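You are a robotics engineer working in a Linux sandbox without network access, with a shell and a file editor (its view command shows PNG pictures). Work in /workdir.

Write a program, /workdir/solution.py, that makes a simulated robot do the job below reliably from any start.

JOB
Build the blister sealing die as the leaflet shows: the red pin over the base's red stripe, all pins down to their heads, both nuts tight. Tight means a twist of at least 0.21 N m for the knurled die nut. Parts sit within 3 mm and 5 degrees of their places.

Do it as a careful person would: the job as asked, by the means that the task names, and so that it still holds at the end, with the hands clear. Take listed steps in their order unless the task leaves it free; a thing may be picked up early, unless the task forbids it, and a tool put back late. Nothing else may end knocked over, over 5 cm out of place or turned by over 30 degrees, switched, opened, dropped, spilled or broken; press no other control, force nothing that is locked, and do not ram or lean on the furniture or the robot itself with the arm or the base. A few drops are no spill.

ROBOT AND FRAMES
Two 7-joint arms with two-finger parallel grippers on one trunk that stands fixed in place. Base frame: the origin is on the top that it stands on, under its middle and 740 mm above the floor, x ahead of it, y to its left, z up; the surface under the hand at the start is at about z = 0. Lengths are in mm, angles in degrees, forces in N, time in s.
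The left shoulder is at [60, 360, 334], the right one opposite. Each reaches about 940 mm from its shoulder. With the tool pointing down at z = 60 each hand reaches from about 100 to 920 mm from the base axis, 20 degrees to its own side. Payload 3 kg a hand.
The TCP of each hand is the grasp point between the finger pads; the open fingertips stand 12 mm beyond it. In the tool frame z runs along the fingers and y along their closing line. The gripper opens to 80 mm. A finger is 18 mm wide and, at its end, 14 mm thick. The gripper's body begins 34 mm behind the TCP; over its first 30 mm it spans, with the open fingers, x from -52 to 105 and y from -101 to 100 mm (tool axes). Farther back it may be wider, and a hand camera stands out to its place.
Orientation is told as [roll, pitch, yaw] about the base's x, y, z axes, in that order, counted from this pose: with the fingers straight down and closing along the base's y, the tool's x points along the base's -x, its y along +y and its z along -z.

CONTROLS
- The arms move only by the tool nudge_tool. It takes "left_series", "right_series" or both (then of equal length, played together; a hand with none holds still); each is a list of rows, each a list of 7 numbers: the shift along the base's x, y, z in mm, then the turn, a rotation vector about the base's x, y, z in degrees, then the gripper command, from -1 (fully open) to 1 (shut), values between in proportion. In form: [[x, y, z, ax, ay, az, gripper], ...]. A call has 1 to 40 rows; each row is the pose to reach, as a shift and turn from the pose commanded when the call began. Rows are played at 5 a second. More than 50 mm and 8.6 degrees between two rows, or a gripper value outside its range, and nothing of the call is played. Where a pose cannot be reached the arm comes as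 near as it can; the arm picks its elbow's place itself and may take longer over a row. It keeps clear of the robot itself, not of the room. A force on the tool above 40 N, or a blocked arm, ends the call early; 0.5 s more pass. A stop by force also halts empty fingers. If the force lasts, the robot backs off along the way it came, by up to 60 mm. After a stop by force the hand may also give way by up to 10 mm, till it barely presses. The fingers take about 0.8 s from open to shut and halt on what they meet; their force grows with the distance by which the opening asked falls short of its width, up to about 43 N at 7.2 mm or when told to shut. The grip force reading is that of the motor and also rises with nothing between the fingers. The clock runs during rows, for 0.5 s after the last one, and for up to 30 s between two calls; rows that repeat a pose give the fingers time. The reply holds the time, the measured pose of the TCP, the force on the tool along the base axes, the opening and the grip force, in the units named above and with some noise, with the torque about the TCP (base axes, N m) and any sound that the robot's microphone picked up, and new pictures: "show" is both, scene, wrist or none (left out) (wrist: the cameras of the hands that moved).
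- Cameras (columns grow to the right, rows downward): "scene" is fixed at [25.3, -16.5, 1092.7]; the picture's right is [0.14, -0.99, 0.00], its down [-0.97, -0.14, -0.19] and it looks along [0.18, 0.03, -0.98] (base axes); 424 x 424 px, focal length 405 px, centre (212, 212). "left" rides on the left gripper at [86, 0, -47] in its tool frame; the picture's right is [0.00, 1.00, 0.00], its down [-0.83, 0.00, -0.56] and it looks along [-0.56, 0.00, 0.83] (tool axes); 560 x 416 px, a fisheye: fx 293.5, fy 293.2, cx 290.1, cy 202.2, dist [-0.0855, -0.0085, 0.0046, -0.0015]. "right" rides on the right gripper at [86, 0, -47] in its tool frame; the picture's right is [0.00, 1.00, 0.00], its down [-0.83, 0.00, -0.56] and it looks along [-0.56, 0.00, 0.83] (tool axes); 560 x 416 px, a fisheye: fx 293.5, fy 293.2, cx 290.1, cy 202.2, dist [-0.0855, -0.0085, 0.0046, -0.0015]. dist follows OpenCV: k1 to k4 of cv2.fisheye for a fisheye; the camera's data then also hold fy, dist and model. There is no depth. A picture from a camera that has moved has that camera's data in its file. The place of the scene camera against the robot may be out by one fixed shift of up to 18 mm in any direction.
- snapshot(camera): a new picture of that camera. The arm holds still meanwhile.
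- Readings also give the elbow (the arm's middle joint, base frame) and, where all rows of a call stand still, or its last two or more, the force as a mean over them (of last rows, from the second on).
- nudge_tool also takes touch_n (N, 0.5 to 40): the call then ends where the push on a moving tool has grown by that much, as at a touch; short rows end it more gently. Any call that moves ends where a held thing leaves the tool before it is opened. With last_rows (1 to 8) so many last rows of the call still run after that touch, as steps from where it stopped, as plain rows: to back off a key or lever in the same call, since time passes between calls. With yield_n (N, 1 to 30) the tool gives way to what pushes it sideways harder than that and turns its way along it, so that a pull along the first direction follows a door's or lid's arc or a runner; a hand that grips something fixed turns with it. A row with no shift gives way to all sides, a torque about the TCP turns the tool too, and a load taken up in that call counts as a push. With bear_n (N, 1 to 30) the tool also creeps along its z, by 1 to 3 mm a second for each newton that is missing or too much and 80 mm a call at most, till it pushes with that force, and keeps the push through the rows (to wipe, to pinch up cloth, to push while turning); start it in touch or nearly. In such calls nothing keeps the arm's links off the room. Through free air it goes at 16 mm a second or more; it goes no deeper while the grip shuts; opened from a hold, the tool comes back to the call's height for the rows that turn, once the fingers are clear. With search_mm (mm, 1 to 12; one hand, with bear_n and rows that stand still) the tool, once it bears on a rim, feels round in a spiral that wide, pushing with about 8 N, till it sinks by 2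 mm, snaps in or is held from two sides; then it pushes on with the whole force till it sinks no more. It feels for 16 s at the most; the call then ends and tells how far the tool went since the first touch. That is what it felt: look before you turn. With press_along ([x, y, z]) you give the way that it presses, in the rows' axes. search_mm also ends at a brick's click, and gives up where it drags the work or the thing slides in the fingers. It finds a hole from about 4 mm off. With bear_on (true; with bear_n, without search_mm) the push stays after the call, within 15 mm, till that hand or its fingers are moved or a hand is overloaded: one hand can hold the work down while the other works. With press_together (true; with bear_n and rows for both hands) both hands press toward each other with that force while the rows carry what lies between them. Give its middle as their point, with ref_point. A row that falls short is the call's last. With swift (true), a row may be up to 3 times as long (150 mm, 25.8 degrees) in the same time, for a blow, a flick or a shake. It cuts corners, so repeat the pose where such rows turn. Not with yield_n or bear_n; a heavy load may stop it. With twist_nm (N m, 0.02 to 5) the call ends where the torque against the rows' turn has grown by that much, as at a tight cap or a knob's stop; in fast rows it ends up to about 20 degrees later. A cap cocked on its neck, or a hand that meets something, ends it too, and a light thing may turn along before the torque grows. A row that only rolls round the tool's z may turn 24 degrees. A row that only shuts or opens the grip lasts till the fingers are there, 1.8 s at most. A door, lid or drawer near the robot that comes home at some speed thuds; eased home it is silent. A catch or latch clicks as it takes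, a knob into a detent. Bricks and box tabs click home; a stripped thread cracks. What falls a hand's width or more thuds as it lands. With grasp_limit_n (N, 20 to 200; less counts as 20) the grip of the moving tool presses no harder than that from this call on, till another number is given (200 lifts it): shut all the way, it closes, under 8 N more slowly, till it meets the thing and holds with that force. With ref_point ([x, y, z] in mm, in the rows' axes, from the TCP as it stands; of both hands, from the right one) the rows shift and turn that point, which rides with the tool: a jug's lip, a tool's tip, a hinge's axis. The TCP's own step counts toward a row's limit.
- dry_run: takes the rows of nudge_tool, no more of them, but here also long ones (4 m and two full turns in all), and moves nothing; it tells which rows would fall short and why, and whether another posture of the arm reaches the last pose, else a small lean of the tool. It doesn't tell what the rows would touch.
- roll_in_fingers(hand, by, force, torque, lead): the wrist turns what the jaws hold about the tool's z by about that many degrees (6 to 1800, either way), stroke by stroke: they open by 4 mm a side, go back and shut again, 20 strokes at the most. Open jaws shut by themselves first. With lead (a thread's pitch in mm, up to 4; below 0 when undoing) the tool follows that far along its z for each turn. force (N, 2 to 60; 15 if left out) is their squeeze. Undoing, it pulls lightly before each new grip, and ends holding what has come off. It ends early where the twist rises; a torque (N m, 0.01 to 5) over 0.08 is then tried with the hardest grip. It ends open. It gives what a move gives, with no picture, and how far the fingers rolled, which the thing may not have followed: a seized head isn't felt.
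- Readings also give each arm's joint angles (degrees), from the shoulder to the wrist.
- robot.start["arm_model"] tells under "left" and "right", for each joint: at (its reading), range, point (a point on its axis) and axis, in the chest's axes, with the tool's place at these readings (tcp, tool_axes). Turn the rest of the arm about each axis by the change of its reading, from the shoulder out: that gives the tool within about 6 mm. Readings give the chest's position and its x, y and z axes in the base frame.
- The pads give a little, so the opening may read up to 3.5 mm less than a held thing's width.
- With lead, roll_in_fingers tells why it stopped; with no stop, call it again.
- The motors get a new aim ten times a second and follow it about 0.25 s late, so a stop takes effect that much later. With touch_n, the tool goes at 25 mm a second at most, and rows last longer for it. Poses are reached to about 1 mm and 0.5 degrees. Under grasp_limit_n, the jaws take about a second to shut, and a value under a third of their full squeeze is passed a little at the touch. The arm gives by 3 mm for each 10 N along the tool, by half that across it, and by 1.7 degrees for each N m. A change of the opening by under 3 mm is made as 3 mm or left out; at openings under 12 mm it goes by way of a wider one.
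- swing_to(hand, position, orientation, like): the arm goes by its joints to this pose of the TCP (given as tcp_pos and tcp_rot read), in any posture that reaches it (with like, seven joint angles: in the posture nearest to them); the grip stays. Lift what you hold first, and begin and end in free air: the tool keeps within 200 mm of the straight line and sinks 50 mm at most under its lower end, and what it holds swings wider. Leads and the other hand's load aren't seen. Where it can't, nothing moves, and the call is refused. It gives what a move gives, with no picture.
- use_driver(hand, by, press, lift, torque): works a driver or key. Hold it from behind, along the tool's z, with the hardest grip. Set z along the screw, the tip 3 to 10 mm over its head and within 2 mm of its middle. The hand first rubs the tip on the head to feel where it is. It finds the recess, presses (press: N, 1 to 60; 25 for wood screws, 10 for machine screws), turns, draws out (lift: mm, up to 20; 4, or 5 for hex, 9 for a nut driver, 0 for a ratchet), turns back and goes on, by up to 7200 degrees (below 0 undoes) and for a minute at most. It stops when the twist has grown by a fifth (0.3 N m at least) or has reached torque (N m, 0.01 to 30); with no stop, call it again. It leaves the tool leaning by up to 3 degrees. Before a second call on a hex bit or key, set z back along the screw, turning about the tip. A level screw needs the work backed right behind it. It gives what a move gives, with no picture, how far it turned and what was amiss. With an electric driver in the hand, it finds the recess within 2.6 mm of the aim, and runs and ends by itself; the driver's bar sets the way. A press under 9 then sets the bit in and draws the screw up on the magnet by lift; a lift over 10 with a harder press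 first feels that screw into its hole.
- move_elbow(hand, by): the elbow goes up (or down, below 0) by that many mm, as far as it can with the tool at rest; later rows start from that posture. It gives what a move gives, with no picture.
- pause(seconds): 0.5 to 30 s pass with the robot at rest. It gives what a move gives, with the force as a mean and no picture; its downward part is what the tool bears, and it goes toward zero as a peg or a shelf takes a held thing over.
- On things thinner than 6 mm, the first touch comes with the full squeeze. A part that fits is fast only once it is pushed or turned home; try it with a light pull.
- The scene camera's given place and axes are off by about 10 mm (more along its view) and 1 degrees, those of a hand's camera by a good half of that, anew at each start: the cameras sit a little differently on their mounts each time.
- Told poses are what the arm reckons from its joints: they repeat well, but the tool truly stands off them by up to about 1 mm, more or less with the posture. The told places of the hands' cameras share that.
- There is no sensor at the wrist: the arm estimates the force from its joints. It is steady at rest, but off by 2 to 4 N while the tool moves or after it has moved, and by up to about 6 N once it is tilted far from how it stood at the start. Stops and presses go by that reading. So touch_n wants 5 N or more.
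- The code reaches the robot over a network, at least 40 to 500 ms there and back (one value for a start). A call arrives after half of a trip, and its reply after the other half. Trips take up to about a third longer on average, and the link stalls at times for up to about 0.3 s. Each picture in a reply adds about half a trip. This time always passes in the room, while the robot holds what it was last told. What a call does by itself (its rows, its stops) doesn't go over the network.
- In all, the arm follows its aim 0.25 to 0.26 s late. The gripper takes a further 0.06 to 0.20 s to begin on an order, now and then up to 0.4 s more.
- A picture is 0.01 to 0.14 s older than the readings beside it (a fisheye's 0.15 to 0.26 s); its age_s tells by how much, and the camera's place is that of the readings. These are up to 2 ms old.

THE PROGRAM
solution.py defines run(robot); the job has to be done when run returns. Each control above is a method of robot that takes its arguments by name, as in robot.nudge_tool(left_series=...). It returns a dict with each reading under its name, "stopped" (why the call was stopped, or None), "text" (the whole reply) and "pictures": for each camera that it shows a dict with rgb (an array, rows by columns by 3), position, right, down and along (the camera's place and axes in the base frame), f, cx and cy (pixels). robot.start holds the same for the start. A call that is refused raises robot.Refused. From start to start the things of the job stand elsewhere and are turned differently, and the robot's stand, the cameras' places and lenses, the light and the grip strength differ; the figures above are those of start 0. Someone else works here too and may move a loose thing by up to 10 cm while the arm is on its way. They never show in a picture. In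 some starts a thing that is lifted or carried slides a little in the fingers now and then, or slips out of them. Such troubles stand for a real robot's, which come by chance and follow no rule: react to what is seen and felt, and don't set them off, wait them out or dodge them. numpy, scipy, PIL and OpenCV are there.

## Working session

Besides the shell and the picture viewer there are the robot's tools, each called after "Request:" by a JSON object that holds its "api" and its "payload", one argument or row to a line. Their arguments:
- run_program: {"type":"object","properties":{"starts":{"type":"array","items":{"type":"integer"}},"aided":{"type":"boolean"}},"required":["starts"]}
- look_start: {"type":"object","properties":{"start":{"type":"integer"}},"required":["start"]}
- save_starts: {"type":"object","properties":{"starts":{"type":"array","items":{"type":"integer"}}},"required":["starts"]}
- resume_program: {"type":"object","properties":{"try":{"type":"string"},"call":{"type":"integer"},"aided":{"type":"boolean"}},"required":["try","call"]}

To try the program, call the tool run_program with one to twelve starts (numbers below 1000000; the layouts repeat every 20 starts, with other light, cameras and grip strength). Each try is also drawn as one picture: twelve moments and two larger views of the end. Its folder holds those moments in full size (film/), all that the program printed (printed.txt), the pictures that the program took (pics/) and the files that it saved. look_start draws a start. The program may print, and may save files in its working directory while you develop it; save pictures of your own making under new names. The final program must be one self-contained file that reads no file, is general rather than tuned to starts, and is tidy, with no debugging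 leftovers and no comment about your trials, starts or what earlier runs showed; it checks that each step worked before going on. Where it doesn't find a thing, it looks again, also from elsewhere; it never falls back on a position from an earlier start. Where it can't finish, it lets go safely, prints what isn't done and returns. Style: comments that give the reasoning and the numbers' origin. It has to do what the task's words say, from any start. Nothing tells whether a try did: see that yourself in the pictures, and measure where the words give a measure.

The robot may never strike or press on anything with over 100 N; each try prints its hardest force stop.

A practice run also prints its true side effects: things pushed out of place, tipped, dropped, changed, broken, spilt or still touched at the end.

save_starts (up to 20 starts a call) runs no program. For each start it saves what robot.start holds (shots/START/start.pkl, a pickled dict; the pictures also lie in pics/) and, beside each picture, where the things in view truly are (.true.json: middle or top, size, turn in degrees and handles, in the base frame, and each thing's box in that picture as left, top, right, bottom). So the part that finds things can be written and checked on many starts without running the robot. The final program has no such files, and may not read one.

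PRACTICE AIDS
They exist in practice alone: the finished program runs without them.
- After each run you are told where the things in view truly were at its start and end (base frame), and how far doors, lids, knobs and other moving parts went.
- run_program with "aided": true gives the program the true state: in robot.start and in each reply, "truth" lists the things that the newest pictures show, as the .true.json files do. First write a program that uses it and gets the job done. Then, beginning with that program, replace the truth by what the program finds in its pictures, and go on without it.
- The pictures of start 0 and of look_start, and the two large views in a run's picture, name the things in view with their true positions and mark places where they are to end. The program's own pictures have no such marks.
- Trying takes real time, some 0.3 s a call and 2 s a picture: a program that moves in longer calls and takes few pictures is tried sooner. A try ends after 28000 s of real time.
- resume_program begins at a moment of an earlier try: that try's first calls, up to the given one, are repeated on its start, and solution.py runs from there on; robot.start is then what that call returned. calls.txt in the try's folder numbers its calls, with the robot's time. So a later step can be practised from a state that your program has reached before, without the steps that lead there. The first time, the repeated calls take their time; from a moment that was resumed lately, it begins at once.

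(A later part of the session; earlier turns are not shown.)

```bash
cd /workdir && cat src/60_plan.py
```

```text
# ------------------------------------------------------------------ choosing grasps

class Seat:
    """Where a part may go: its poses there, how far it sinks along the stud or hole that guides it, and
    how far short of the end it is let go: by fall as a rule, by slack at the most."""

    def __init__(self, kind, poses, depth=0.0, fall=0.0, slack=0.0, on_base=True):
        self.kind, self.local, self.on_base = kind, poses, on_base
        self.depth, self.fall, self.slack = depth, fall, slack
        self.threaded = on_base and kind is DIE_NUT
        self.cost = 0.0         # of a resting place: that of going on from it
        self.leeway = 0.0       # and the tilt from which the part still settles there

    def poses(self, hand):
        return [hand.base @ pose for pose in self.local] if self.on_base else self.local

    def home(self, hand):
        """The part's pose in the finished die."""
        return self.poses(hand)[0].raised(STACK - THREAD_START if self.threaded else 0)


def spun(place):
    return [Pose(place, turn(UP, spin)) for spin in range(0, 360, 15)]


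# Heights over the base's top. The studs rise 54 mm; spacer 28, cavity plate 10 and gasket 5 make a stack of 43.
STUD_HEIGHT, STACK = 54.0, 43.0
THREAD_START = 51.0         # a nut drops 3 mm over the stud's plain end before the thread takes it
FIRST_STROKE = -150.0       # clockwise, to start a nut


def leaflet_seats():
    """The seats in the leaflet's order; those of one kind may be filled in any order. Parts are let go just short
    of the end, since a push on the loose plates rocks them."""
    return [*(Seat(DIE_SPACER, spun(vec(stud, 0)), STUD_HEIGHT, 2.5, 40) for stud in STUD_HOLES),
            Seat(CAVITY_PLATE, [Pose([0, 0, 38])], STUD_HEIGHT - 28, 2.5, 8),
            Seat(GASKET, [Pose([0, 0, STACK])], STUD_HEIGHT - 38, 2.5, 7),
            *(Seat(BRASS_PIN, spun(vec(hole, STACK - 18)), 18, 3.5, 8) for hole in BRASS_HOLES),
            Seat(RED_PIN, spun(vec(RED_HOLE, STACK - 18)), 18, 3.5, 8),
            *(Seat(DIE_NUT, spun(vec(stud, THREAD_START)), STUD_HEIGHT - THREAD_START) for stud in STUD_HOLES)]


Grasp = namedtuple("Grasp", "cost hand pose opening held")      # opening before the jaws shut, held after it
Placing = namedtuple("Placing", "cost part short")      # the part's pose, and how far above it the hand must stop

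PLAY = 6.0                  # between each open finger and the part

# What a grasp may put up with: holds that aren't square, so little play, so little of the part between the pads.
Style = namedtuple("Style", "makeshift play purchase")
PROPER, MAKESHIFT, SCANT = Style(False, PLAY, 4), Style(True, PLAY, 4), Style(True, 3, 1.5)


def holds(thing, makeshift):
    """Where the jaws may shut on the thing: (cost, closing line, ends of the gripped band, shift of the hand).

    Makeshift holds leave it to the shutting jaws to turn a lying part square, or to draw a plate toward them."""
    kind, pose = thing.kind, thing.pose
    band, across = np.outer(kind.band, UP), unit(np.cross(UP, pose.axis))
    if kind.shape is PLATE:     # off its middle, its weight tries to turn it in the fingers
        return [((x / 22) ** 2 + out / 6, pose.R[:, 1], vec(x, side * WEB_Y, 0) + band, side * out * pose.R[:, 1])
                for x in range(-45, 46, 15) for side in (-1, 1) for out in ((0, 14) if makeshift else [0])]
    if abs(pose.axis[2]) > 0.99:
        ways, shifts = [(0, closing, band) for closing in circle(24)[:12]], (0, -4, 4)
    else:       # a slender part is the more readily turned
        lying, shifts = abs(pose.axis[2]) < 0.5, (0, -4, 4, -7, 7)
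        skews = [0] if not (makeshift and lying) else range(-45, 46, 15) if kind.shape is PIN else (-20, 0, 20)
        ways = [(abs(skew / 15), turn(UP, skew) @ across, band) for skew in skews]
        ways += [(1 + abs(skew / 10), turn(UP, skew) @ pose.axis, np.outer((0, kind.shape.height), UP))
                 for skew in ((-20, 0, 20) if makeshift else [0]) if abs(pose.axis[2]) < 0.25]
    return [(cost + abs(shift) / 6, closing, ends, shift * unit(np.cross(UP, closing)))
            for cost, closing, ends in ways for shift in shifts]


def grasp_poses(thing, makeshift):
    """Tool poses that close on the thing, each as (cost, pose, the ends of the band that is gripped)."""
    kind, pose = thing.kind, thing.pose
    # A lying part is taken leaning by about 45 degrees and set down leaning the other way, which stands it up.
    leans = [0, *(sign * lean for lean in (10, 20, 30, 40, 45, 50) for sign in (-1, 1))]
    if kind.shape is PLATE:
        leans = range(-30, 31, 5)
    lift = (kind.hold - np.mean(kind.band)) * max(pose.axis[2], 0)
    for (cost, closing, ends, shift), sign in itertools.product(holds(thing, makeshift), (-1, 1)):
        level, band = unit(sign * closing * [1, 1, 0]), pose.apply(ends)
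        tipped = shortest_turn(level, sign * closing)
        for lean in leans:
            axes = tipped @ tool(bearing(level) - 90, lean)
            yield cost + (lean / 28) ** 2, Pose(band.mean(0) + lift * along_pads(axes) + shift, axes), band


def along_pads(axes):
    """The direction nearest to straight up in which open fingers slide past what is between them."""
    return unit(UP - axes[2, 1] * axes[:, 1])


def as_held(thing, grasp):
    """The thing's pose in the tool frame; a spacer has no top, so it counts from the end toward the hand."""
    pose = thing.pose
    if thing.kind is DIE_SPACER and pose.axis @ grasp.axis > 0:
        pose = pose @ Pose(SPACER.height * UP, turn([1, 0, 0], 180))
    return grasp.inverse() @ pose


def centred(kind, held):
    """The pose in the tool frame that shutting jaws give the part: square between the pads, in their middle."""
    spot = np.mean(kind.band) * UP
    if kind.shape is PLATE:
        spot[:2] = held.inverse().p[:2] * [1, 0] + [0, np.sign(held.inverse().p[1]) * WEB_Y]
        squared = shortest_turn(held.R[:, 1], held.R[:, 1] * [0, 1, 0]) @ held.R
    elif end_on(held):
        spot, squared = kind.shape.middle, shortest_turn(held.axis, held.axis * [0, 1, 0]) @ held.R
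    else:
        squared = shortest_turn(held.axis, held.axis * [1, 0, 1]) @ held.R
    return Pose(held.apply(spot) * [1, 0, 1] - squared @ spot, squared)


def grasps(hand, thing, others, style):
    """The ways in which this hand can take the thing from among the others, a Grasp each."""
    options = [(cost + hand.strain(pose), pose, band) for cost, pose, band in grasp_poses(thing, style.makeshift)]
    options = [option for option in options if option[0] < 30]
    if not options:
        return []
    # The fingertips keep 1 mm over all things; but a plate on the bare table needs all its height.
    around, with_it = Heights(others, least=-1 if thing.kind.shape is PLATE else 0), Heights(others + [thing])
    poses = [pose for _, pose, _ in options]
    targets = np.array([band.mean(0) for *_, band in options])
    spans = [thing.kind.span(as_held(thing, pose)) + round(2 * abs(pose.local(target)[1]))
             for pose, target in zip(poses, targets)]
    shut_tips = box_corners((-8, -0.4, TIP), (8, 0.4, TIP))[::2]      # they must not catch what lies underneath
    jaws = {span: np.vstack([finger_points(span + 2 * style.play, style.play / 4), shut_tips * [1, span, 1]])
            for span in set(spans)}
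    fingers, body = placed([jaws[span] for span in spans], poses), placed(BODY, poses)
    # Where something is in the way, the grasp is taken that much higher up.
    rises = -np.minimum.reduce([around.gaps(fingers) - 1, with_it.gaps(body, 4) - 3,
                                around.gaps(hand.forearm(poses), 20) - 10]).clip(max=0)
    # A close shave costs extra, and so does a grasp whose target the camera can't see on the way.
    extras = 0.8 * (around.gaps(fingers, 4) + rises < -1e-3) + 0.4 * (around.gaps(body, 12) + rises < 0)
    extras += 1.5 * ~around.shows(placed(CAMERA_PLACE[None], poses)[:, 0] + HOVER * UP, targets)
    found = []
    for (cost, pose, band), span, rise, extra, barred in zip(options, spans, rises, extras, crowded(poses)):
        pose = pose.raised(rise)
        line = pose.local(np.linspace(*band, 25))
        reach = length(band[1] - band[0])
        covered = reach * np.mean((np.abs(line[:, 0]) < 8.5) & (line[:, 2] > -7) & (line[:, 2] < TIP - 0.5))
        if covered >= min(style.purchase, 0.6 * reach) and not barred:      # the length of band between the pads
            cost += extra + 3 * max(1 - covered / min(reach, 11), 0)
            found.append(Grasp(cost, hand, pose, span + 2 * style.play, centred(thing.kind, as_held(thing, pose))))
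    return found


def eased(part, held, seat):
    """The part's pose at a resting place, tipped within the leeway so that the hand leans by less."""
    down, shape = (part @ held.inverse()).axis, seat.kind.shape
    tip = np.clip(angle(down, -UP) - 25, 0, seat.leeway)
    if not tip:
        return part
    middle = part.apply(shape.middle)
    part = Pose(middle, turn(np.cross(down, -UP), tip)) @ part.shifted(-middle)
    return part.raised(-part.apply(shape.bulk)[:, 2].min())


def best_placing(hand, held, seat, around):
    """The easiest way to bring a part that is held so to the seat: a Placing, or None."""
    parts, back = [eased(part, held, seat) for part in seat.poses(hand)], held.inverse()
    tools = [part @ back for part in parts]
    leans = np.array([180 - pose.tilt for pose in tools])
    # Beyond 56 degrees the wrist comes down on the table; a nut's stroke would swing a leaning hand round.
    if leans.min() > (12 if seat.threaded else 56):
        return None
    costs, shorts = (leans / 40) ** 2, np.zeros(len(tools))
    for degrees in np.linspace(0, FIRST_STROKE, 6) if seat.threaded else [0]:
        poses = [turned_about(pose, part.p, degrees) for pose, part in zip(tools, parts)]
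        fingers, body = placed(finger_points(seat.kind.span(held) + 2 * PLAY), poses), placed(BODY, poses)
        shorts = np.maximum.reduce([shorts, -around.gaps(fingers), 3 - around.gaps(body, 4),
                                    10 - around.gaps(hand.forearm(poses), 20)])
        costs += [hand.strain(pose) / (3 if seat.threaded else 1) for pose in poses]
        costs += 0.4 * (around.gaps(body, 12) + shorts < 0)
    if seat.threaded:       # the stroke must not pass the end of the last joint
        costs[np.array([not -190 < hand.polar(pose)[2] + hand.sign * FIRST_STROKE < 100 for pose in tools])] = np.inf
    costs = np.where((shorts > seat.slack + 0.5) | (leans > 56) | crowded(tools), np.inf, costs + shorts / 6)
    best = int(costs.argmin())
    return Placing(costs[best], parts[best], shorts[best]) if np.isfinite(costs[best]) else None


class Placer:
    """Pairs grasps with placings among these things, and remembers the placings that it has worked out."""

    def __init__(self, things):
        self.around, self.known = Heights(things), {}

    def cost(self, grasp, seat):
        # Grasps that differ only by a turn about a round part's axis place it alike.
        axes = grasp.held.R if seat.kind.shape is PLATE else grasp.held.axis
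        key = grasp.hand, seat, *np.rint(grasp.held.p), *np.rint(20 * axes.ravel())
            placing = best_placing(grasp.hand, grasp.held, seat, self.around)
            self.known[key] = placing.cost if placing else np.inf
        return grasp.cost + self.known[key] + seat.cost

    def best_plan(self, options, seats):
        """The cheapest pair of a grasp and a placing: (grasp, seat, placing), or None."""
        best, least = None, np.inf
        for grasp, seat in sorted(itertools.product(options, seats), key=lambda pair: pair[0].cost + pair[1].cost):
            if grasp.cost + seat.cost >= least:
                break
            if self.cost(grasp, seat) < least:
                placing = best_placing(grasp.hand, grasp.held, seat, self.around)
                if placing:
                    best, least = (grasp, seat, placing), self.cost(grasp, seat)
        return best


RESTING_AXES = ([UP], circle(8), [-UP])     # upright, lying any way round, upside down


def resting_spots(hands, around):
    """The roomiest places on the bench: four that both arms reach, and for each arm one in its easy reach."""
    places = np.dstack([Heights.X, Heights.Y, around.z])
    clear = (around.z < 1) & on_bench(places, hands[0].base) & ~on_columns(places) & (Heights.X > 110)
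    room = ndimage.distance_transform_edt(clear, Heights.STEP)
    radii = [np.linalg.norm((places - hand.shoulder)[..., :2], axis=-1) for hand in hands]
    shared = np.all([(320 < radius) & (radius < 750) for radius in radii], 0)
    for zone in 4 * [shared] + [(400 < radius) & (radius < 650) for radius in radii]:
        cell = np.unravel_index((room * zone).argmax(), room.shape)
        if zone[cell] and room[cell] > 28:      # enough for the open fingers
            yield places[cell]
            room *= np.linalg.norm(places - places[cell], axis=-1) > 90


def resting_seats(kind, hands, around, axes):
    """Places to put a turned part down with one of these axes, and take it anew."""
    seats = []
    for spot in resting_spots(hands, around):
        for axis in axes:
            poses = [kind.shape.resting(axis).shifted(spot) @ spin for spin in spun(np.zeros(3))]
            # A part rights itself from 0.6 of its tipping angle; a pin stands only if it is set down truly.
            tipping = 0 if kind.shape is PIN else bearing((kind.shape.middle[2], kind.shape.r[0]))
            leeway = 0.6 * tipping if axis[2] else 12
            seats.append(Seat(kind, poses, slack=4 if leeway else 1, on_base=False))
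            seats[-1].leeway = leeway
    return seats
```

```bash
cd /workdir && sed -n 1,320p src/70_job.py
```

```text
# ------------------------------------------------------------------ the job

# Tool poses (x, y, z, pitch) from which the hands' cameras cover the table; all are over the leaflet's top.
SURVEY = {"left": [(420, 260, 380, 5), (360, 340, 320, 28), (340, -30, 320, 28)],
          "right": [(420, -330, 380, 5), (360, -420, 320, 28), (340, -30, 320, 28)]}
SURVEY_SHIFTS = [(0, 0, 0), (70, -60, 0), (-40, -110, 0), (40, 60, 0)]      # for one survey after another
ROUND_THE_DIE = [(0, 25, 170), (55, 10, 190), (0, 0, 130), (-55, 10, 190), (-95, 20, 220)]     # yaw, pitch, z
ROUND_A_SPOT = (-130, -45, 40)      # twists of the hand
PARK = (370, 560, 420)      # leaves the other arm the most room
PATIENCE = 4                # goes in a row that pick nothing up, after which the die is opened to look inside
SETBACKS = 10               # such goes after which the job is given up
GOES = 90                   # and goes in all; about 20 do when nothing goes wrong
PITCH = 1.25                # of the studs' M8 thread


def looking_at(point, yaw, pitch, z):
    """The tool pose at height z that has the point a little above the fingers in the picture."""
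    axes = tool(yaw, pitch)
    camera, sight = axes @ CAMERA_PLACE, axes @ [-0.45, 0, 0.89]
    return Pose(point + (z + camera[2] - point[2]) / sight[2] * sight - camera, axes)


def is_turned(thing):
    return isinstance(thing.kind.shape, Turned)


class Job:
    def __init__(self, robot):
        self.robot = robot
        self.hands = [Hand(robot, "left"), Hand(robot, "right")]
        self.active = None          # the hand that is over the table; the other one is parked
        self.seats = leaflet_seats()
        self.fixtures, self.stands = {}, {}
        self.loose = []             # the parts that are still to be fitted
        self.built = {}             # seat: the part on it
        self.tight = set()          # the seats whose nuts are tight
        self.turns = Counter()      # seat: the goes that its nut has had
        self.doubts = []            # things that a close look did not bear out
        self.mishap = None          # where something went wrong since the last good pick
        self.fruitless = 0          # and how often
        self.dismantling = False
        self.shifts = itertools.cycle(SURVEY_SHIFTS)

    def things(self, but=None):
        base = self.fixtures.get(BLUE_BASE)
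        studs = [Thing(STEEL_STUD, base.pose @ Pose(vec(stud, 0))) for stud in STUD_HOLES if base]
        known = [*self.fixtures.values(), *self.stands.values(), *studs, *self.built.values(), *self.loose]
        return [thing for thing in known if thing is not but]

    def open_seats(self, kind=None):
        return [seat for seat in self.seats if seat not in self.built and kind in (None, seat.kind)]

    def slack_nuts(self):
        return [seat for seat in self.built if seat.threaded and seat not in self.tight]

    # ---- moving about

    def airspace(self, but=None):
        """What a hand keeps above on its way: a pin may stand anywhere, and so may a leaflet not yet seen."""
        return Heights(self.things(but), least=40 if PAPER in self.fixtures else Tent.HEIGHT)

    def travel(self, hand, goal):
        self.use(hand)
        hand.travel(goal, self.airspace(hand.load))

    def use(self, hand):
        if self.active is not hand:
            self.park()
            self.active = hand

    def park(self):
        if self.active:
            self.active.retire(Pose(np.multiply(PARK, (1, self.active.sign, 1)), tool()), self.airspace())
            self.active = None

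    def views_from(self, hand, poses):
        """Pictures from those of the poses that the hand can get to."""
        self.use(hand)
        hand.prepare(80)
        airspace, views = self.airspace(), []
        for pose in poses:
            pose = hand.clear_of(airspace, pose)
            if hand.reach(hand.route(hand.aim, pose, airspace)):
                with contextlib.suppress(Trouble):      # the picture is of use from wherever the hand got to
                    hand.travel(pose, airspace)
                views.append(hand.look())
        return views or [hand.look()]

    def views_of_die(self, hand, base):
        return self.views_from(hand, [looking_at(base.p, hand.sign * yaw, *rest) for yaw, *rest in ROUND_THE_DIE])

    def views_near(self, place):
        poses = {hand: [looking_at(place * [1, 1, 0], bearing(place - hand.shoulder) + hand.sign * twist, 10, 190)
                        for twist in ROUND_A_SPOT] for hand in self.hands}
        hand = self.handiest(lambda hand: np.mean([min(hand.strain(pose), 5) for pose in poses[hand]]))
        return self.views_from(hand, poses[hand])

    def handiest(self, cost):
        return min(self.hands, key=lambda hand: cost(hand) + 0.5 * (hand is not self.active))

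    def forget_shunned(self):
        for hand in self.hands:
            hand.shunned.clear()

    def survey_views(self):
        shift, order = next(self.shifts), sorted(self.hands, key=lambda hand: hand is not self.active)
        return {hand: self.views_from(hand, [Pose(vec(place) + np.multiply(shift, (1, hand.sign, 1)), tool(0, pitch))
                                             for *place, pitch in SURVEY[hand.side]]) for hand in order}

    # ---- taking stock

    def set_up(self):
        """Find the base, calibrate both hand cameras on it, and take stock of everything else."""
        for hand in self.hands:
            hand.go(Pose(vec(hand.aim.p[:2], PARK[2]), hand.aim.R))
        for hand in self.hands[::-1]:
            self.use(hand)
        for tries_left in reversed(range(len(SURVEY_SHIFTS))):
            surveyed = self.survey_views()
            views = sum(surveyed.values(), [])
            self.find_fixtures(views)
            base = (PAPER in self.fixtures or not tries_left) and find_base(views, Heights(self.things()))
            if base and all(self.calibrate(hand, base) for hand in reversed(surveyed)):
                break
        else:
            raise Trouble("the die's base was not found")
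        self.fixtures[BLUE_BASE] = Thing(BLUE_BASE, between(*(hand.base for hand in self.hands), 0.5))
        for hand, own in surveyed.items():
            for view in own:
                view.correct(hand.mount_error)
        self.take_stock(views)

    def calibrate(self, hand, rough):
        views = self.views_of_die(hand, rough)
        hand.mount_error, hand.base, quality = calibrate(views, rough)
        return len(views) >= 3 and quality > 0.75       # fewer views can't tell the camera's error from the base's

    def find_fixtures(self, views):
        """Leaflet, tray and rack; only a clear find replaces an earlier one."""
        pose = find_leaflet(views, [thing.pose for thing in self.things() if thing.kind is PAPER])
        if pose:
            self.fixtures[PAPER] = Thing(PAPER, pose)
        leaflet = Heights([thing for thing in self.things() if thing.kind is PAPER])
        for kind, top in ((GREY_TRAY, TRAY_TOP), (WHITE_RACK, RACK_TOP)):
            pose = find_slab(views, kind, top, leaflet, 0.55 if kind in self.fixtures else 0.25)
            if pose:
                self.fixtures[kind] = Thing(kind, pose)

    def take_stock(self, views, hanging=()):
        """Find the loose parts anew; hanging are those already seen above their seats."""
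        self.find_fixtures(views)
        earlier, self.loose = self.loose, list(hanging)
        for kind in (CAVITY_PLATE, GASKET):
            if self.missing(kind):
                pose = find_plate(views, kind, Heights(self.things()))
                self.loose += [Thing(kind, pose)] if pose else [thing for thing in earlier if thing.kind is kind]
                if pose:        # when first seen, it lies squarely on its stand
                    self.stands.setdefault(kind, Thing(WOODEN_STAND, Pose(vec(pose.p[:2], STAND_TOP), pose.R)))
        floor = Heights(self.things())
        plan = Plan(views, 20, floor, draped=True)
        fitted = Heights([thing for thing in self.things() if is_turned(thing)])
        searched = (floor.under(plan.points) < 60) & (fitted.under(plan.points) == 0)       # not the leaflet
        searched &= on_bench(plan.points, self.fixtures[BLUE_BASE].pose) & ~on_columns(plan.points, 15)
        found = [thing for kind in (DIE_SPACER, BRASS_PIN, RED_PIN, DIE_NUT) if self.missing(kind)
                 for thing in find_turned(plan, kind, floor, searched, self.missing(kind))]
        # A part that is hidden now is taken to be where it was, unless a better find turns up.
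        found += [Thing(thing.kind, thing.pose, min(thing.score, 0.45)) for thing in earlier
                  if is_turned(thing) and not near_any(thing, found)]
        for thing in sorted(found, key=lambda thing: -thing.score * self.likelihood(thing, floor)):
            # One part may pass for two kinds; the better fit has then come first.
            twice = any(length(other.middle - thing.middle) < 8 for other in self.loose if is_turned(other))
            if self.missing(thing.kind) and not twice and not near_any(thing, self.things()):
                self.loose.append(thing)
        # Awkward parts come first, while the die is lowest: those that have fallen over, then the nearest.
        self.loose.sort(key=lambda thing: (thing.pose.tilt < 20, self.gap_to_die(thing)))

    def missing(self, kind):
        return max(len(self.open_seats(kind)) - sum(thing.kind is kind for thing in self.loose), 0)

    def likelihood(self, thing, floor):
        """A part lies on top of other things only near where it fell; a find that failed before counts less."""
        perched = floor.under(thing.middle) > 8
        fallen = self.mishap is not None and length((thing.middle - self.mishap)[:2]) < 150
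        return (0.7 if perched and not fallen else 1) * 0.6 ** sum(near_any(thing, [doubt]) for doubt in self.doubts)

    def gap_to_die(self, thing):
        return length(np.maximum(np.abs(self.fixtures[BLUE_BASE].pose.local(thing.middle)[:2]) - BASE.half, 0))

    def seen_on(self, seat, hand, views):
        """The seat's part as these views show it, and its height over its final place; None if it isn't there."""
        home = seat.home(hand)
        score, pose = fit_seated(views, seat.kind, home, 13 if seat.threaded else seat.depth)
        if score < (0.5 if seat.kind.shape is PLATE else 0.33):        # an empty stud or hole scores up to 0.3
            return None, np.inf
        bulk = seat.kind.shape.bulk
        return Thing(seat.kind, pose), float((pose.apply(bulk) - home.apply(bulk))[:, 2].max())

    def review(self, hand):
        """Look the die over: are its pins still down, and is a part on a seat that is due?

        Gives the views, and the parts that hang above their seats."""
        views, hanging = self.views_of_die(hand, hand.base), []
        due = [seat for first in self.open_seats()[:1] for seat in self.open_seats(first.kind)]
        for seat in due + [seat for seat in self.built if seat.kind.shape is PIN]:
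            thing, height = self.seen_on(seat, hand, views)
            self.built.pop(seat, None)
            if thing and (seat.threaded or height < 3):     # five views tell a height to about 2 mm
                self.built[seat] = thing
            elif thing:
                hanging.append(thing)
        self.loose = hanging + [thing for thing in self.loose if not near_any(thing, [*hanging, *self.built.values()])]
        return views, hanging

    def recover(self):
        """Put down what is held, and take stock anew: at the mishap, of the die, and of the whole table."""
        self.unload()
        views = [] if self.mishap is None else self.views_near(self.mishap)
        of_die, hanging = self.review(self.active or self.hands[0])
        self.take_stock(views + of_die + sum(self.survey_views().values(), []), hanging)

    def unload(self):
        hand = self.active
        if hand and hand.load:
            thing = hand.load
            rests = self.rests(thing, Heights(self.things()), np.vstack(RESTING_AXES))
            for rest in rests:      # any posture will do now, so it may be let go higher up
                rest.slack = 10
            with contextlib.suppress(Trouble):
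                self.place(hand, rests)
            if hand.load:       # no better way is left than straight down
                hand.feel_to(0, 6, step=4)
                self.let_go(hand, thing.kind.span(hand.held))

    # ---- planning one part's way

    def all_grasps(self, thing, others, style=PROPER):
        return [grasp for hand in self.hands for grasp in grasps(hand, thing, others, style)]

    def rests(self, thing, around, axes):
        """Where the thing may be put down; a plate goes back on its stand."""
        if is_turned(thing):
            return resting_seats(thing.kind, self.hands, around, axes)
        top = self.stands[thing.kind].pose.raised(-thing.kind.band[0])
        return [Seat(thing.kind, both_ways(top), slack=4, on_base=False)]

    def destinations(self, thing, onward, direct):
        """The seats; failing those, resting places from which the part can go on, upright ones first."""
        if direct:
            yield onward
        others = self.things(but=thing)
        placer = Placer(others)
        for axes in RESTING_AXES:
            rests = []
            for rest in self.rests(thing, placer.around, axes):
                plan = placer.best_plan(self.all_grasps(Thing(thing.kind, rest.local[0]), others), onward)
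                if plan:
                    rest.cost = sum(step.cost for step in plan) + length(rest.local[0].p - thing.pose.p) / 1000
                    rests.append(rest)
            rests.sort(key=lambda rest: rest.cost)
            yield rests
            onward = onward + rests[:6]     # so that an upside-down nut gets upright by way of its side

    def plan(self, thing, direct, style, kept):
        """A grasp of the thing and the seat to take it to; a grasp like the kept one is preferred."""
        others = self.things(but=thing)
        for targets in self.destinations(thing, self.open_seats(thing.kind), direct):
            for _ in range(30):
                options = []
                for grasp in self.all_grasps(thing, others, style):
                    same = kept and grasp.hand is kept.hand and apart(grasp.pose, kept.pose)[1] < 12
                    change = 0.3 * (grasp.hand is not self.active) - 0.6 * bool(same)
                    options.append(grasp._replace(cost=grasp.cost + change))
                if not options:
                    raise Stuck(f"the {thing.kind.name} is hemmed in")
                plan = Placer(others).best_plan(options, targets)
                if not plan:
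                    break
                if self.within_reach(thing, *plan):
                    return plan[:2]
        raise Stuck(f"no way was found to take the {thing.kind.name}")

    def within_reach(self, thing, grasp, seat, placing):
        """Try the whole way in a dry run; the end that fails is shunned from then on."""
        hand, airspace = grasp.hand, self.airspace(thing)
        self.use(hand)
        overview, seated = hand.overview(grasp.pose, airspace), placing.part @ grasp.held.inverse()
        onward = hand.route(grasp.pose, seated.raised(seat.depth), airspace, grasp.held.apply(thing.kind.shape.bulk))
        stroke = [turned_about(seated, placing.part.p, k / 4 * FIRST_STROKE) for k in range(5 if seat.threaded else 1)]
        legs = [hand.route(hand.aim, overview, airspace), [hand.clear_of(airspace, grasp.pose.raised(HOVER))],
                [grasp.pose], onward, stroke, [stroke[-1].raised(70)]]
        reached = hand.reach(*legs)
        if reached < len(legs):
            hand.shunned.append((grasp.pose if reached < 3 else seated, 4))
        return reached == len(legs)

    # ---- taking a part

    def close_views(self, thing, grasp):
        """Two pictures on the way down to the grasp; the hand turns for them if the thing would be hidden."""
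        hand, hover, views = grasp.hand, grasp.pose.raised(HOVER), []
        others, bulk = Heights(self.things(but=thing)), thing.pose.apply(thing.kind.shape.bulk)

        def hidden(pose):
            return 1 - others.shows(pose.apply(CAMERA_PLACE), bulk).mean()

        stances = [Pose(hover.p, tool(yaw)) for yaw in range(0, 360, 30)]
        stance = min(stances, key=lambda pose: hand.strain(pose) + 8 * hidden(pose))
        if is_turned(thing) and hidden(hover) > hidden(stance) + 0.25:
            views = self.views_from(hand, [stance.raised(OVERVIEW - HOVER), stance])
            self.travel(hand, hover)
            return views
        hand.prepare(80)        # the fingers are then out of the picture's middle
        for pose in (hand.overview(grasp.pose, self.airspace(thing)), hover):
            self.travel(hand, pose)
            views.append(hand.look())
        return views

    def seen_closely(self, thing, hand, views):
        """The thing's pose in these views from above it, or None."""
        if not is_turned(thing):
```

```bash
cd /workdir && sed -n 321,620p src/70_job.py
```

```text
            score, pose = fit_plate(views, thing.kind, thing.pose)
        else:
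            for seat in self.open_seats(thing.kind):
                if length((seat.home(hand).p - thing.pose.p)[:2]) < 3 and thing.pose.tilt < 8:
                    seen, _ = self.seen_on(seat, hand, views)
                    return seen and seen.pose
            floor = Heights([other for other in self.things() if not is_turned(other)])
            leaning = [thing.pose] if 12 < thing.pose.tilt < 78 else []       # as a pin that is half in its hole
            score, pose = fit_turned(views, thing.kind, floor, thing.middle, 24, 1.5, leaning)
        if near_any(thing, self.doubts):    # a second poor fit there is more likely a part in poor light than none
            return pose if score > 0.33 else None
        still_there = agreed_score(views[-1:], thing.kind, pose)[0] > 0.15      # it may be moved between pictures
        return pose if score > 0.42 and still_there else None

    def approach(self, thing, direct, style):
        """Bring a hand over the thing and look closely, until the plan fits what is seen."""
        grasp = None
        for _ in range(4):
            looked = grasp
            grasp, seat = self.plan(thing, direct, style, kept=looked)
            hand = grasp.hand
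            if looked and hand is looked.hand and within(grasp.pose, looked.pose, 20, 20):
                return grasp, seat
            pose = self.seen_closely(thing, hand, self.close_views(thing, grasp))
            if not pose:
                hand.shunned.append((grasp.pose, 1))
                break
            thing.pose, thing.score = pose, 1.0
        self.loose.remove(thing)
        self.doubts.append(thing)
        raise Trouble(f"the {thing.kind.name} is not where it was seen", thing.middle)

    def pick(self, thing, grasp):
        """Feel down round the thing, shut the jaws, check their opening, and lift."""
        hand, kind = grasp.hand, thing.kind
        span, up = kind.span(grasp.held), along_pads(grasp.pose.R)
        hand.prepare(grasp.opening)
        hand.go(grasp.pose.shifted(HOVER * up))
        hand.set_opening(grasp.opening)
        hand.go(grasp.pose.shifted(32 * up), step=15)
        short = hand.feel(-32 * up, 7, step=4)      # the force reading is off by up to 4 N in motion
        blocked = short > (2 if hand.stopped else 4)        # a stretched arm may end a little short by itself
        if not blocked:     # the thread jerks a nut into line as it takes it, so a nut is held lightly
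            hand.set_opening(0, squeeze=20 if kind is DIE_NUT else 200)
        # The pads give, so the opening reads up to 2 mm under the part's width.
        if blocked or abs(hand.opening - (span - 0.8)) > 2.5:
            hand.shunned.append((grasp.pose, 1))
            self.let_go(hand, span)
            raise Trouble(f"the {kind.name} was not gripped", thing.middle)
        self.loose.remove(thing)
        self.mishap, self.fruitless = None, 0
        hand.load, hand.held = thing, centred(kind, as_held(thing, hand.pose))
        hand.go(hand.aim.raised(20), step=7)

    def let_go(self, hand, span):
        hand.load = None
        hand.set_opening(span + 2 * PLAY)
        hand.move(hand.aim.shifted(20 * along_pads(hand.aim.R)), step=7)
        hand.move(hand.aim.raised(HOVER - 20))

    # ---- putting it in its place

    def carry(self, hand, seats):
        """Carry the load over one of the seats, see how it sits in the fingers, and aim it."""
        kind = hand.load.kind
        for _ in range(4):
            plan = Placer(self.things()).best_plan([Grasp(0, hand, None, None, hand.held)], seats)
            if not plan:
                break
            _, seat, placing = plan
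            self.travel(hand, (placing.part @ hand.held.inverse()).raised(seat.depth + 20))
            before, hand.held = hand.held, fit_held(hand.look(), kind, hand.held)
            if within(before, hand.held, 5, 6):
                return seat, placing
        raise Trouble(f"the {kind.name} sits badly in the fingers")

    def lower(self, hand, seat, placing):
        """Feel the load down onto the seat; True if it got there."""
        seated = placing.part @ hand.held.inverse()
        end, rim = seated.p[2] + max(placing.short, seat.fall), seated.p[2] + seat.depth
        hand.go(seated.raised(seat.depth + 12))
        hand.go(seated.raised(seat.depth + 5), step=4)
        if seat.threaded:
            return self.start_thread(hand, rim)
        if not seat.on_base:
            return hand.feel_to(end - 1, 6, step=2) < seated.p[2] + seat.slack + 3
        # It stands on the rim if it is felt there twice; a mere brush stops the hand only once.
        if all(hand.feel_to(max(rim - 8, end), 6, step=2) > rim - 5 for _ in range(2)):
            hand.play([hand.aim] * 3, bear_n=4, search_mm=5, press_along=[0, 0, -1])
            if hand.pose.p[2] > rim - 5:
                return False
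        # From below, this takes the push off again: the loose plates would rock under it and spring back.
        if hand.feel_to(end, 8, step=3) > end + 2:      # a tight fit wants a firmer push
            hand.feel_to(end, 20, step=2)
        return hand.pose.p[2] < seated.p[2] + seat.slack + 2

    def start_thread(self, hand, rim):
        """Turn the nut on under a light push; True if it then holds against a light pull."""
        if hand.feel_to(rim - 7, 6, step=1.5) > rim - 1:
            hand.play([hand.aim] * 3, bear_n=5, search_mm=4)
        axis = hand.pose.apply(hand.held.p)
        hand.play([turned_about(hand.aim, axis, share * FIRST_STROKE) for share in np.linspace(0.05, 1, 20)], bear_n=3)
        before = hand.pose.p[2]
        return hand.feel_to(before + 6, 7, step=1) < before + 3.5       # the arm itself gives 2 mm under 7 N

    def place(self, hand, seats):
        """Put the load on one of the seats and let go; gives that seat."""
        thing = hand.load
        for _ in range(4):
            seat, placing = self.carry(hand, seats)
            if self.lower(hand, seat, placing):
                thing.pose = placing.part
                self.let_go(hand, thing.kind.span(hand.held))
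                self.loose.insert(0, thing)
                return seat
            hand.shunned.append((placing.part @ hand.held.inverse(), 0.7))
            hand.go(hand.aim.raised(seat.depth + 15), step=10)
        raise Trouble(f"the {thing.kind.name} would not go on")

    def install(self, thing, direct, style=MAKESHIFT):
        """Fit the thing to an open seat of its kind, or bring it to a place from where that can be done."""
        grasp, seat = self.approach(thing, direct, style)
        hand = grasp.hand
        self.pick(thing, grasp)
        self.place(hand, [seat])
        if seat.on_base:
            _, height = self.seen_on(seat, hand, [hand.look()])
            self.loose.remove(thing)
            if seat.threaded or height < 2.5:       # a nut has passed its pull test
                self.built[seat] = thing
                return
            _, hanging = self.review(hand)
            if seat not in self.built and not hanging:
                raise Trouble(f"the {thing.kind.name} did not stay on its seat", thing.middle)

    def hemmed_in(self):
        """The small parts so near the die that they could hardly be taken once the plates are on."""
        stack = Thing(GASKET, self.fixtures[BLUE_BASE].pose.raised(STACK))
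        # A part that has fallen over is taken with a leaning hand, which needs more room.
        near = [thing for thing in self.loose
                if is_turned(thing) and self.gap_to_die(thing) < (25 if thing.pose.tilt < 20 else 70)]
        return [thing for thing in near
                if all(grasp.cost > 2.5 for grasp in self.all_grasps(thing, self.things(but=thing) + [stack]))]

    def fit_next(self, kind):
        """Fit a part of this kind; where none can be got at, clear a neighbour away or make do with a scant grasp."""
        parts = [thing for thing in self.loose if thing.kind is kind]
        if not parts:
            raise Trouble(f"no loose {kind.name} is in sight")
        early = self.hemmed_in() if kind is CAVITY_PLATE else []
        neighbours = [thing for thing in self.loose if is_turned(thing) and thing not in parts and
                      any(length(thing.middle - part.middle) < length(kind.shape.half) + 20 for part in parts)]
        for style, things in ((MAKESHIFT, early + parts + neighbours), (SCANT, parts)):
            for thing in things:
                with contextlib.suppress(Stuck):
                    return self.install(thing, thing in parts, style)
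        self.doubts += parts
        self.forget_shunned()       # from another posture, the arms may get there after all
        raise Trouble(f"no way was found to take a {kind.name}", parts[0].middle)

    def dismantle(self):
        """Take the last part off again, or, once the plates are off, have a look at what lay under them."""
        seat = next((seat for seat in reversed(self.seats) if seat in self.built), None)
        if not seat or seat.kind is DIE_SPACER:
            self.dismantling, self.doubts, self.mishap = False, [], None
            raise Trouble("the die is taken apart as far as it can be", self.fixtures[BLUE_BASE].pose.p)
        if seat.threaded:
            self.unscrew(seat)
        else:
            self.loose.append(self.built.pop(seat))
            self.install(self.loose[-1], direct=False)

    # ---- the nuts

    def fingers_round_nut(self, seat):
        """Set the open fingers of the better placed hand round the nut, along the stud: (hand, nut's height)."""
        nut = self.built[seat]

        def upright(hand):
            stud = seat.home(hand).p
            return Pose(vec(stud[:2], nut.pose.p[2] + DIE_NUT.hold + 1),
                        tool(bearing(stud - hand.shoulder) + hand.sign * Hand.MID_TWIST))

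        # An arm that is folded up swings its elbow as the wrist rolls, so the one nearer to mid reach is taken.
        hand = self.handiest(lambda hand: hand.strain(upright(hand)) + abs(hand.polar(upright(hand))[1] - 540) / 100)
        self.travel(hand, upright(hand).raised(HOVER))
        seen = (self.seen_on(seat, hand, [hand.look()])[0]
                or self.seen_on(seat, hand, self.views_of_die(hand, hand.base))[0])
        if not seen:
            del self.built[seat]
            raise Trouble("the nut is not on its stud", nut.middle)
        nut.pose = seen.pose
        hand.prepare(DIE_NUT.width + 2 * PLAY)
        self.travel(hand, upright(hand).raised(22))
        if hand.feel(-22 * UP, 7, step=4) > 3:
            self.let_go(hand, DIE_NUT.width)
            raise Trouble("the fingers did not get round the nut")
        return hand, nut.pose.p[2] - seat.home(hand).p[2]

    def takes_twist(self, hand):
        """Turn the nut on in small steps; True once the fingers slip round it.

        The torque reading scatters by 0.1 N m, too much to tell 0.21. Fingers that squeeze with 30 N slip only
        at 0.4 N m or more, without stripping the thread, and the knurls then work them 0.6 mm apart and back."""
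        hand.set_opening(0, squeeze=30)
        narrowest = hand.opening
        if narrowest < DIE_NUT.width - 4:
            return False
        for _ in range(14):
            hand.move(turned_about(hand.aim, hand.aim.p, -4))
            narrowest = min(narrowest, hand.opening)
            if hand.opening > narrowest + 0.35:
                return True
        return False

    def tighten(self, seat):
        """One go of 2 mm on the nut's way of 8; the fingers may creep up it, so each go starts with a look."""
        hand, height = self.fingers_round_nut(seat)
        self.turns[seat] += 1
        # A picture tells the height to 1 mm as a rule; after six goes, a poorer one must do.
        if height < (1.5 if self.turns[seat] <= 6 else 4) and self.takes_twist(hand):
            self.tight.add(seat)
        else:
            hand.roll(by=2 / PITCH * 360, force=15, torque=0.3, lead=PITCH)
        self.let_go(hand, DIE_NUT.width)

    def unscrew(self, seat):
        """One go at undoing the nut; once it is off, it is put down on the bench."""
        hand, _ = self.fingers_round_nut(seat)
        self.tight.discard(seat)
        self.turns[seat] = 0
        hand.roll(by=-2 / PITCH * 360, force=15, torque=1, lead=-PITCH)
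        if hand.opening > DIE_NUT.width + 3:        # the fingers end open unless the nut has come off
            return self.let_go(hand, DIE_NUT.width)
        hand.load = self.built.pop(seat)
        hand.held = as_held(Thing(DIE_NUT, Pose(hand.pose.p - (DIE_NUT.hold + 1) * UP)), hand.pose)
        hand.set_opening(0, squeeze=20)
        hand.go(hand.aim.raised(20), step=7)
        self.unload()

    # ---- all of it

    def next_action(self):
        """Do the next thing that the leaflet asks for; False when all is done and has been looked over."""
        if self.active and abs(self.active.joints[2]) > 60:     # the elbow has wandered off to one side
            self.park()
        # A part that can be neither found nor got at has most likely fallen through the window, or against the die.
        self.dismantling |= self.fruitless == PATIENCE and bool(self.open_seats())
        if self.dismantling:
            self.dismantle()
        elif self.open_seats():
            self.fit_next(self.open_seats()[0].kind)
        elif self.slack_nuts():     # three goes at a time, so that both are down before one clamps the plates
            self.tighten(min(self.slack_nuts(), key=lambda seat: self.turns[seat] // 3))
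        else:
            self.review(self.active or self.hands[0])
            return bool(self.open_seats())
        return True

    def build(self):
        troubled = False
        for _ in range(GOES):
            try:
                if troubled:
                    self.recover()
                troubled = False
                if not self.next_action():
                    return
                self.forget_shunned()
            except Trouble as trouble:
                print(trouble)
                troubled = True
                self.mishap = trouble.place if self.mishap is None else self.mishap
                self.fruitless += 1
                if self.fruitless == SETBACKS:
                    return

    def leave(self):
        """Set down what may still be held, park, and tell what is left undone."""
        with contextlib.suppress(Trouble, self.robot.Refused):
            self.unload()
            self.park()
        undone = [f"a {seat.kind.name} is not fitted" for seat in self.open_seats()]
        undone += ["a nut is not tight" for _ in self.slack_nuts()]
        print("Not done: " + "; ".join(undone) if undone else "The die is built and both nuts are tight.")


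def run(robot):
    job = Job(robot)
    try:
        job.set_up()
        job.build()
    except (Trouble, robot.Refused) as trouble:
        print(trouble)
    job.leave()
```

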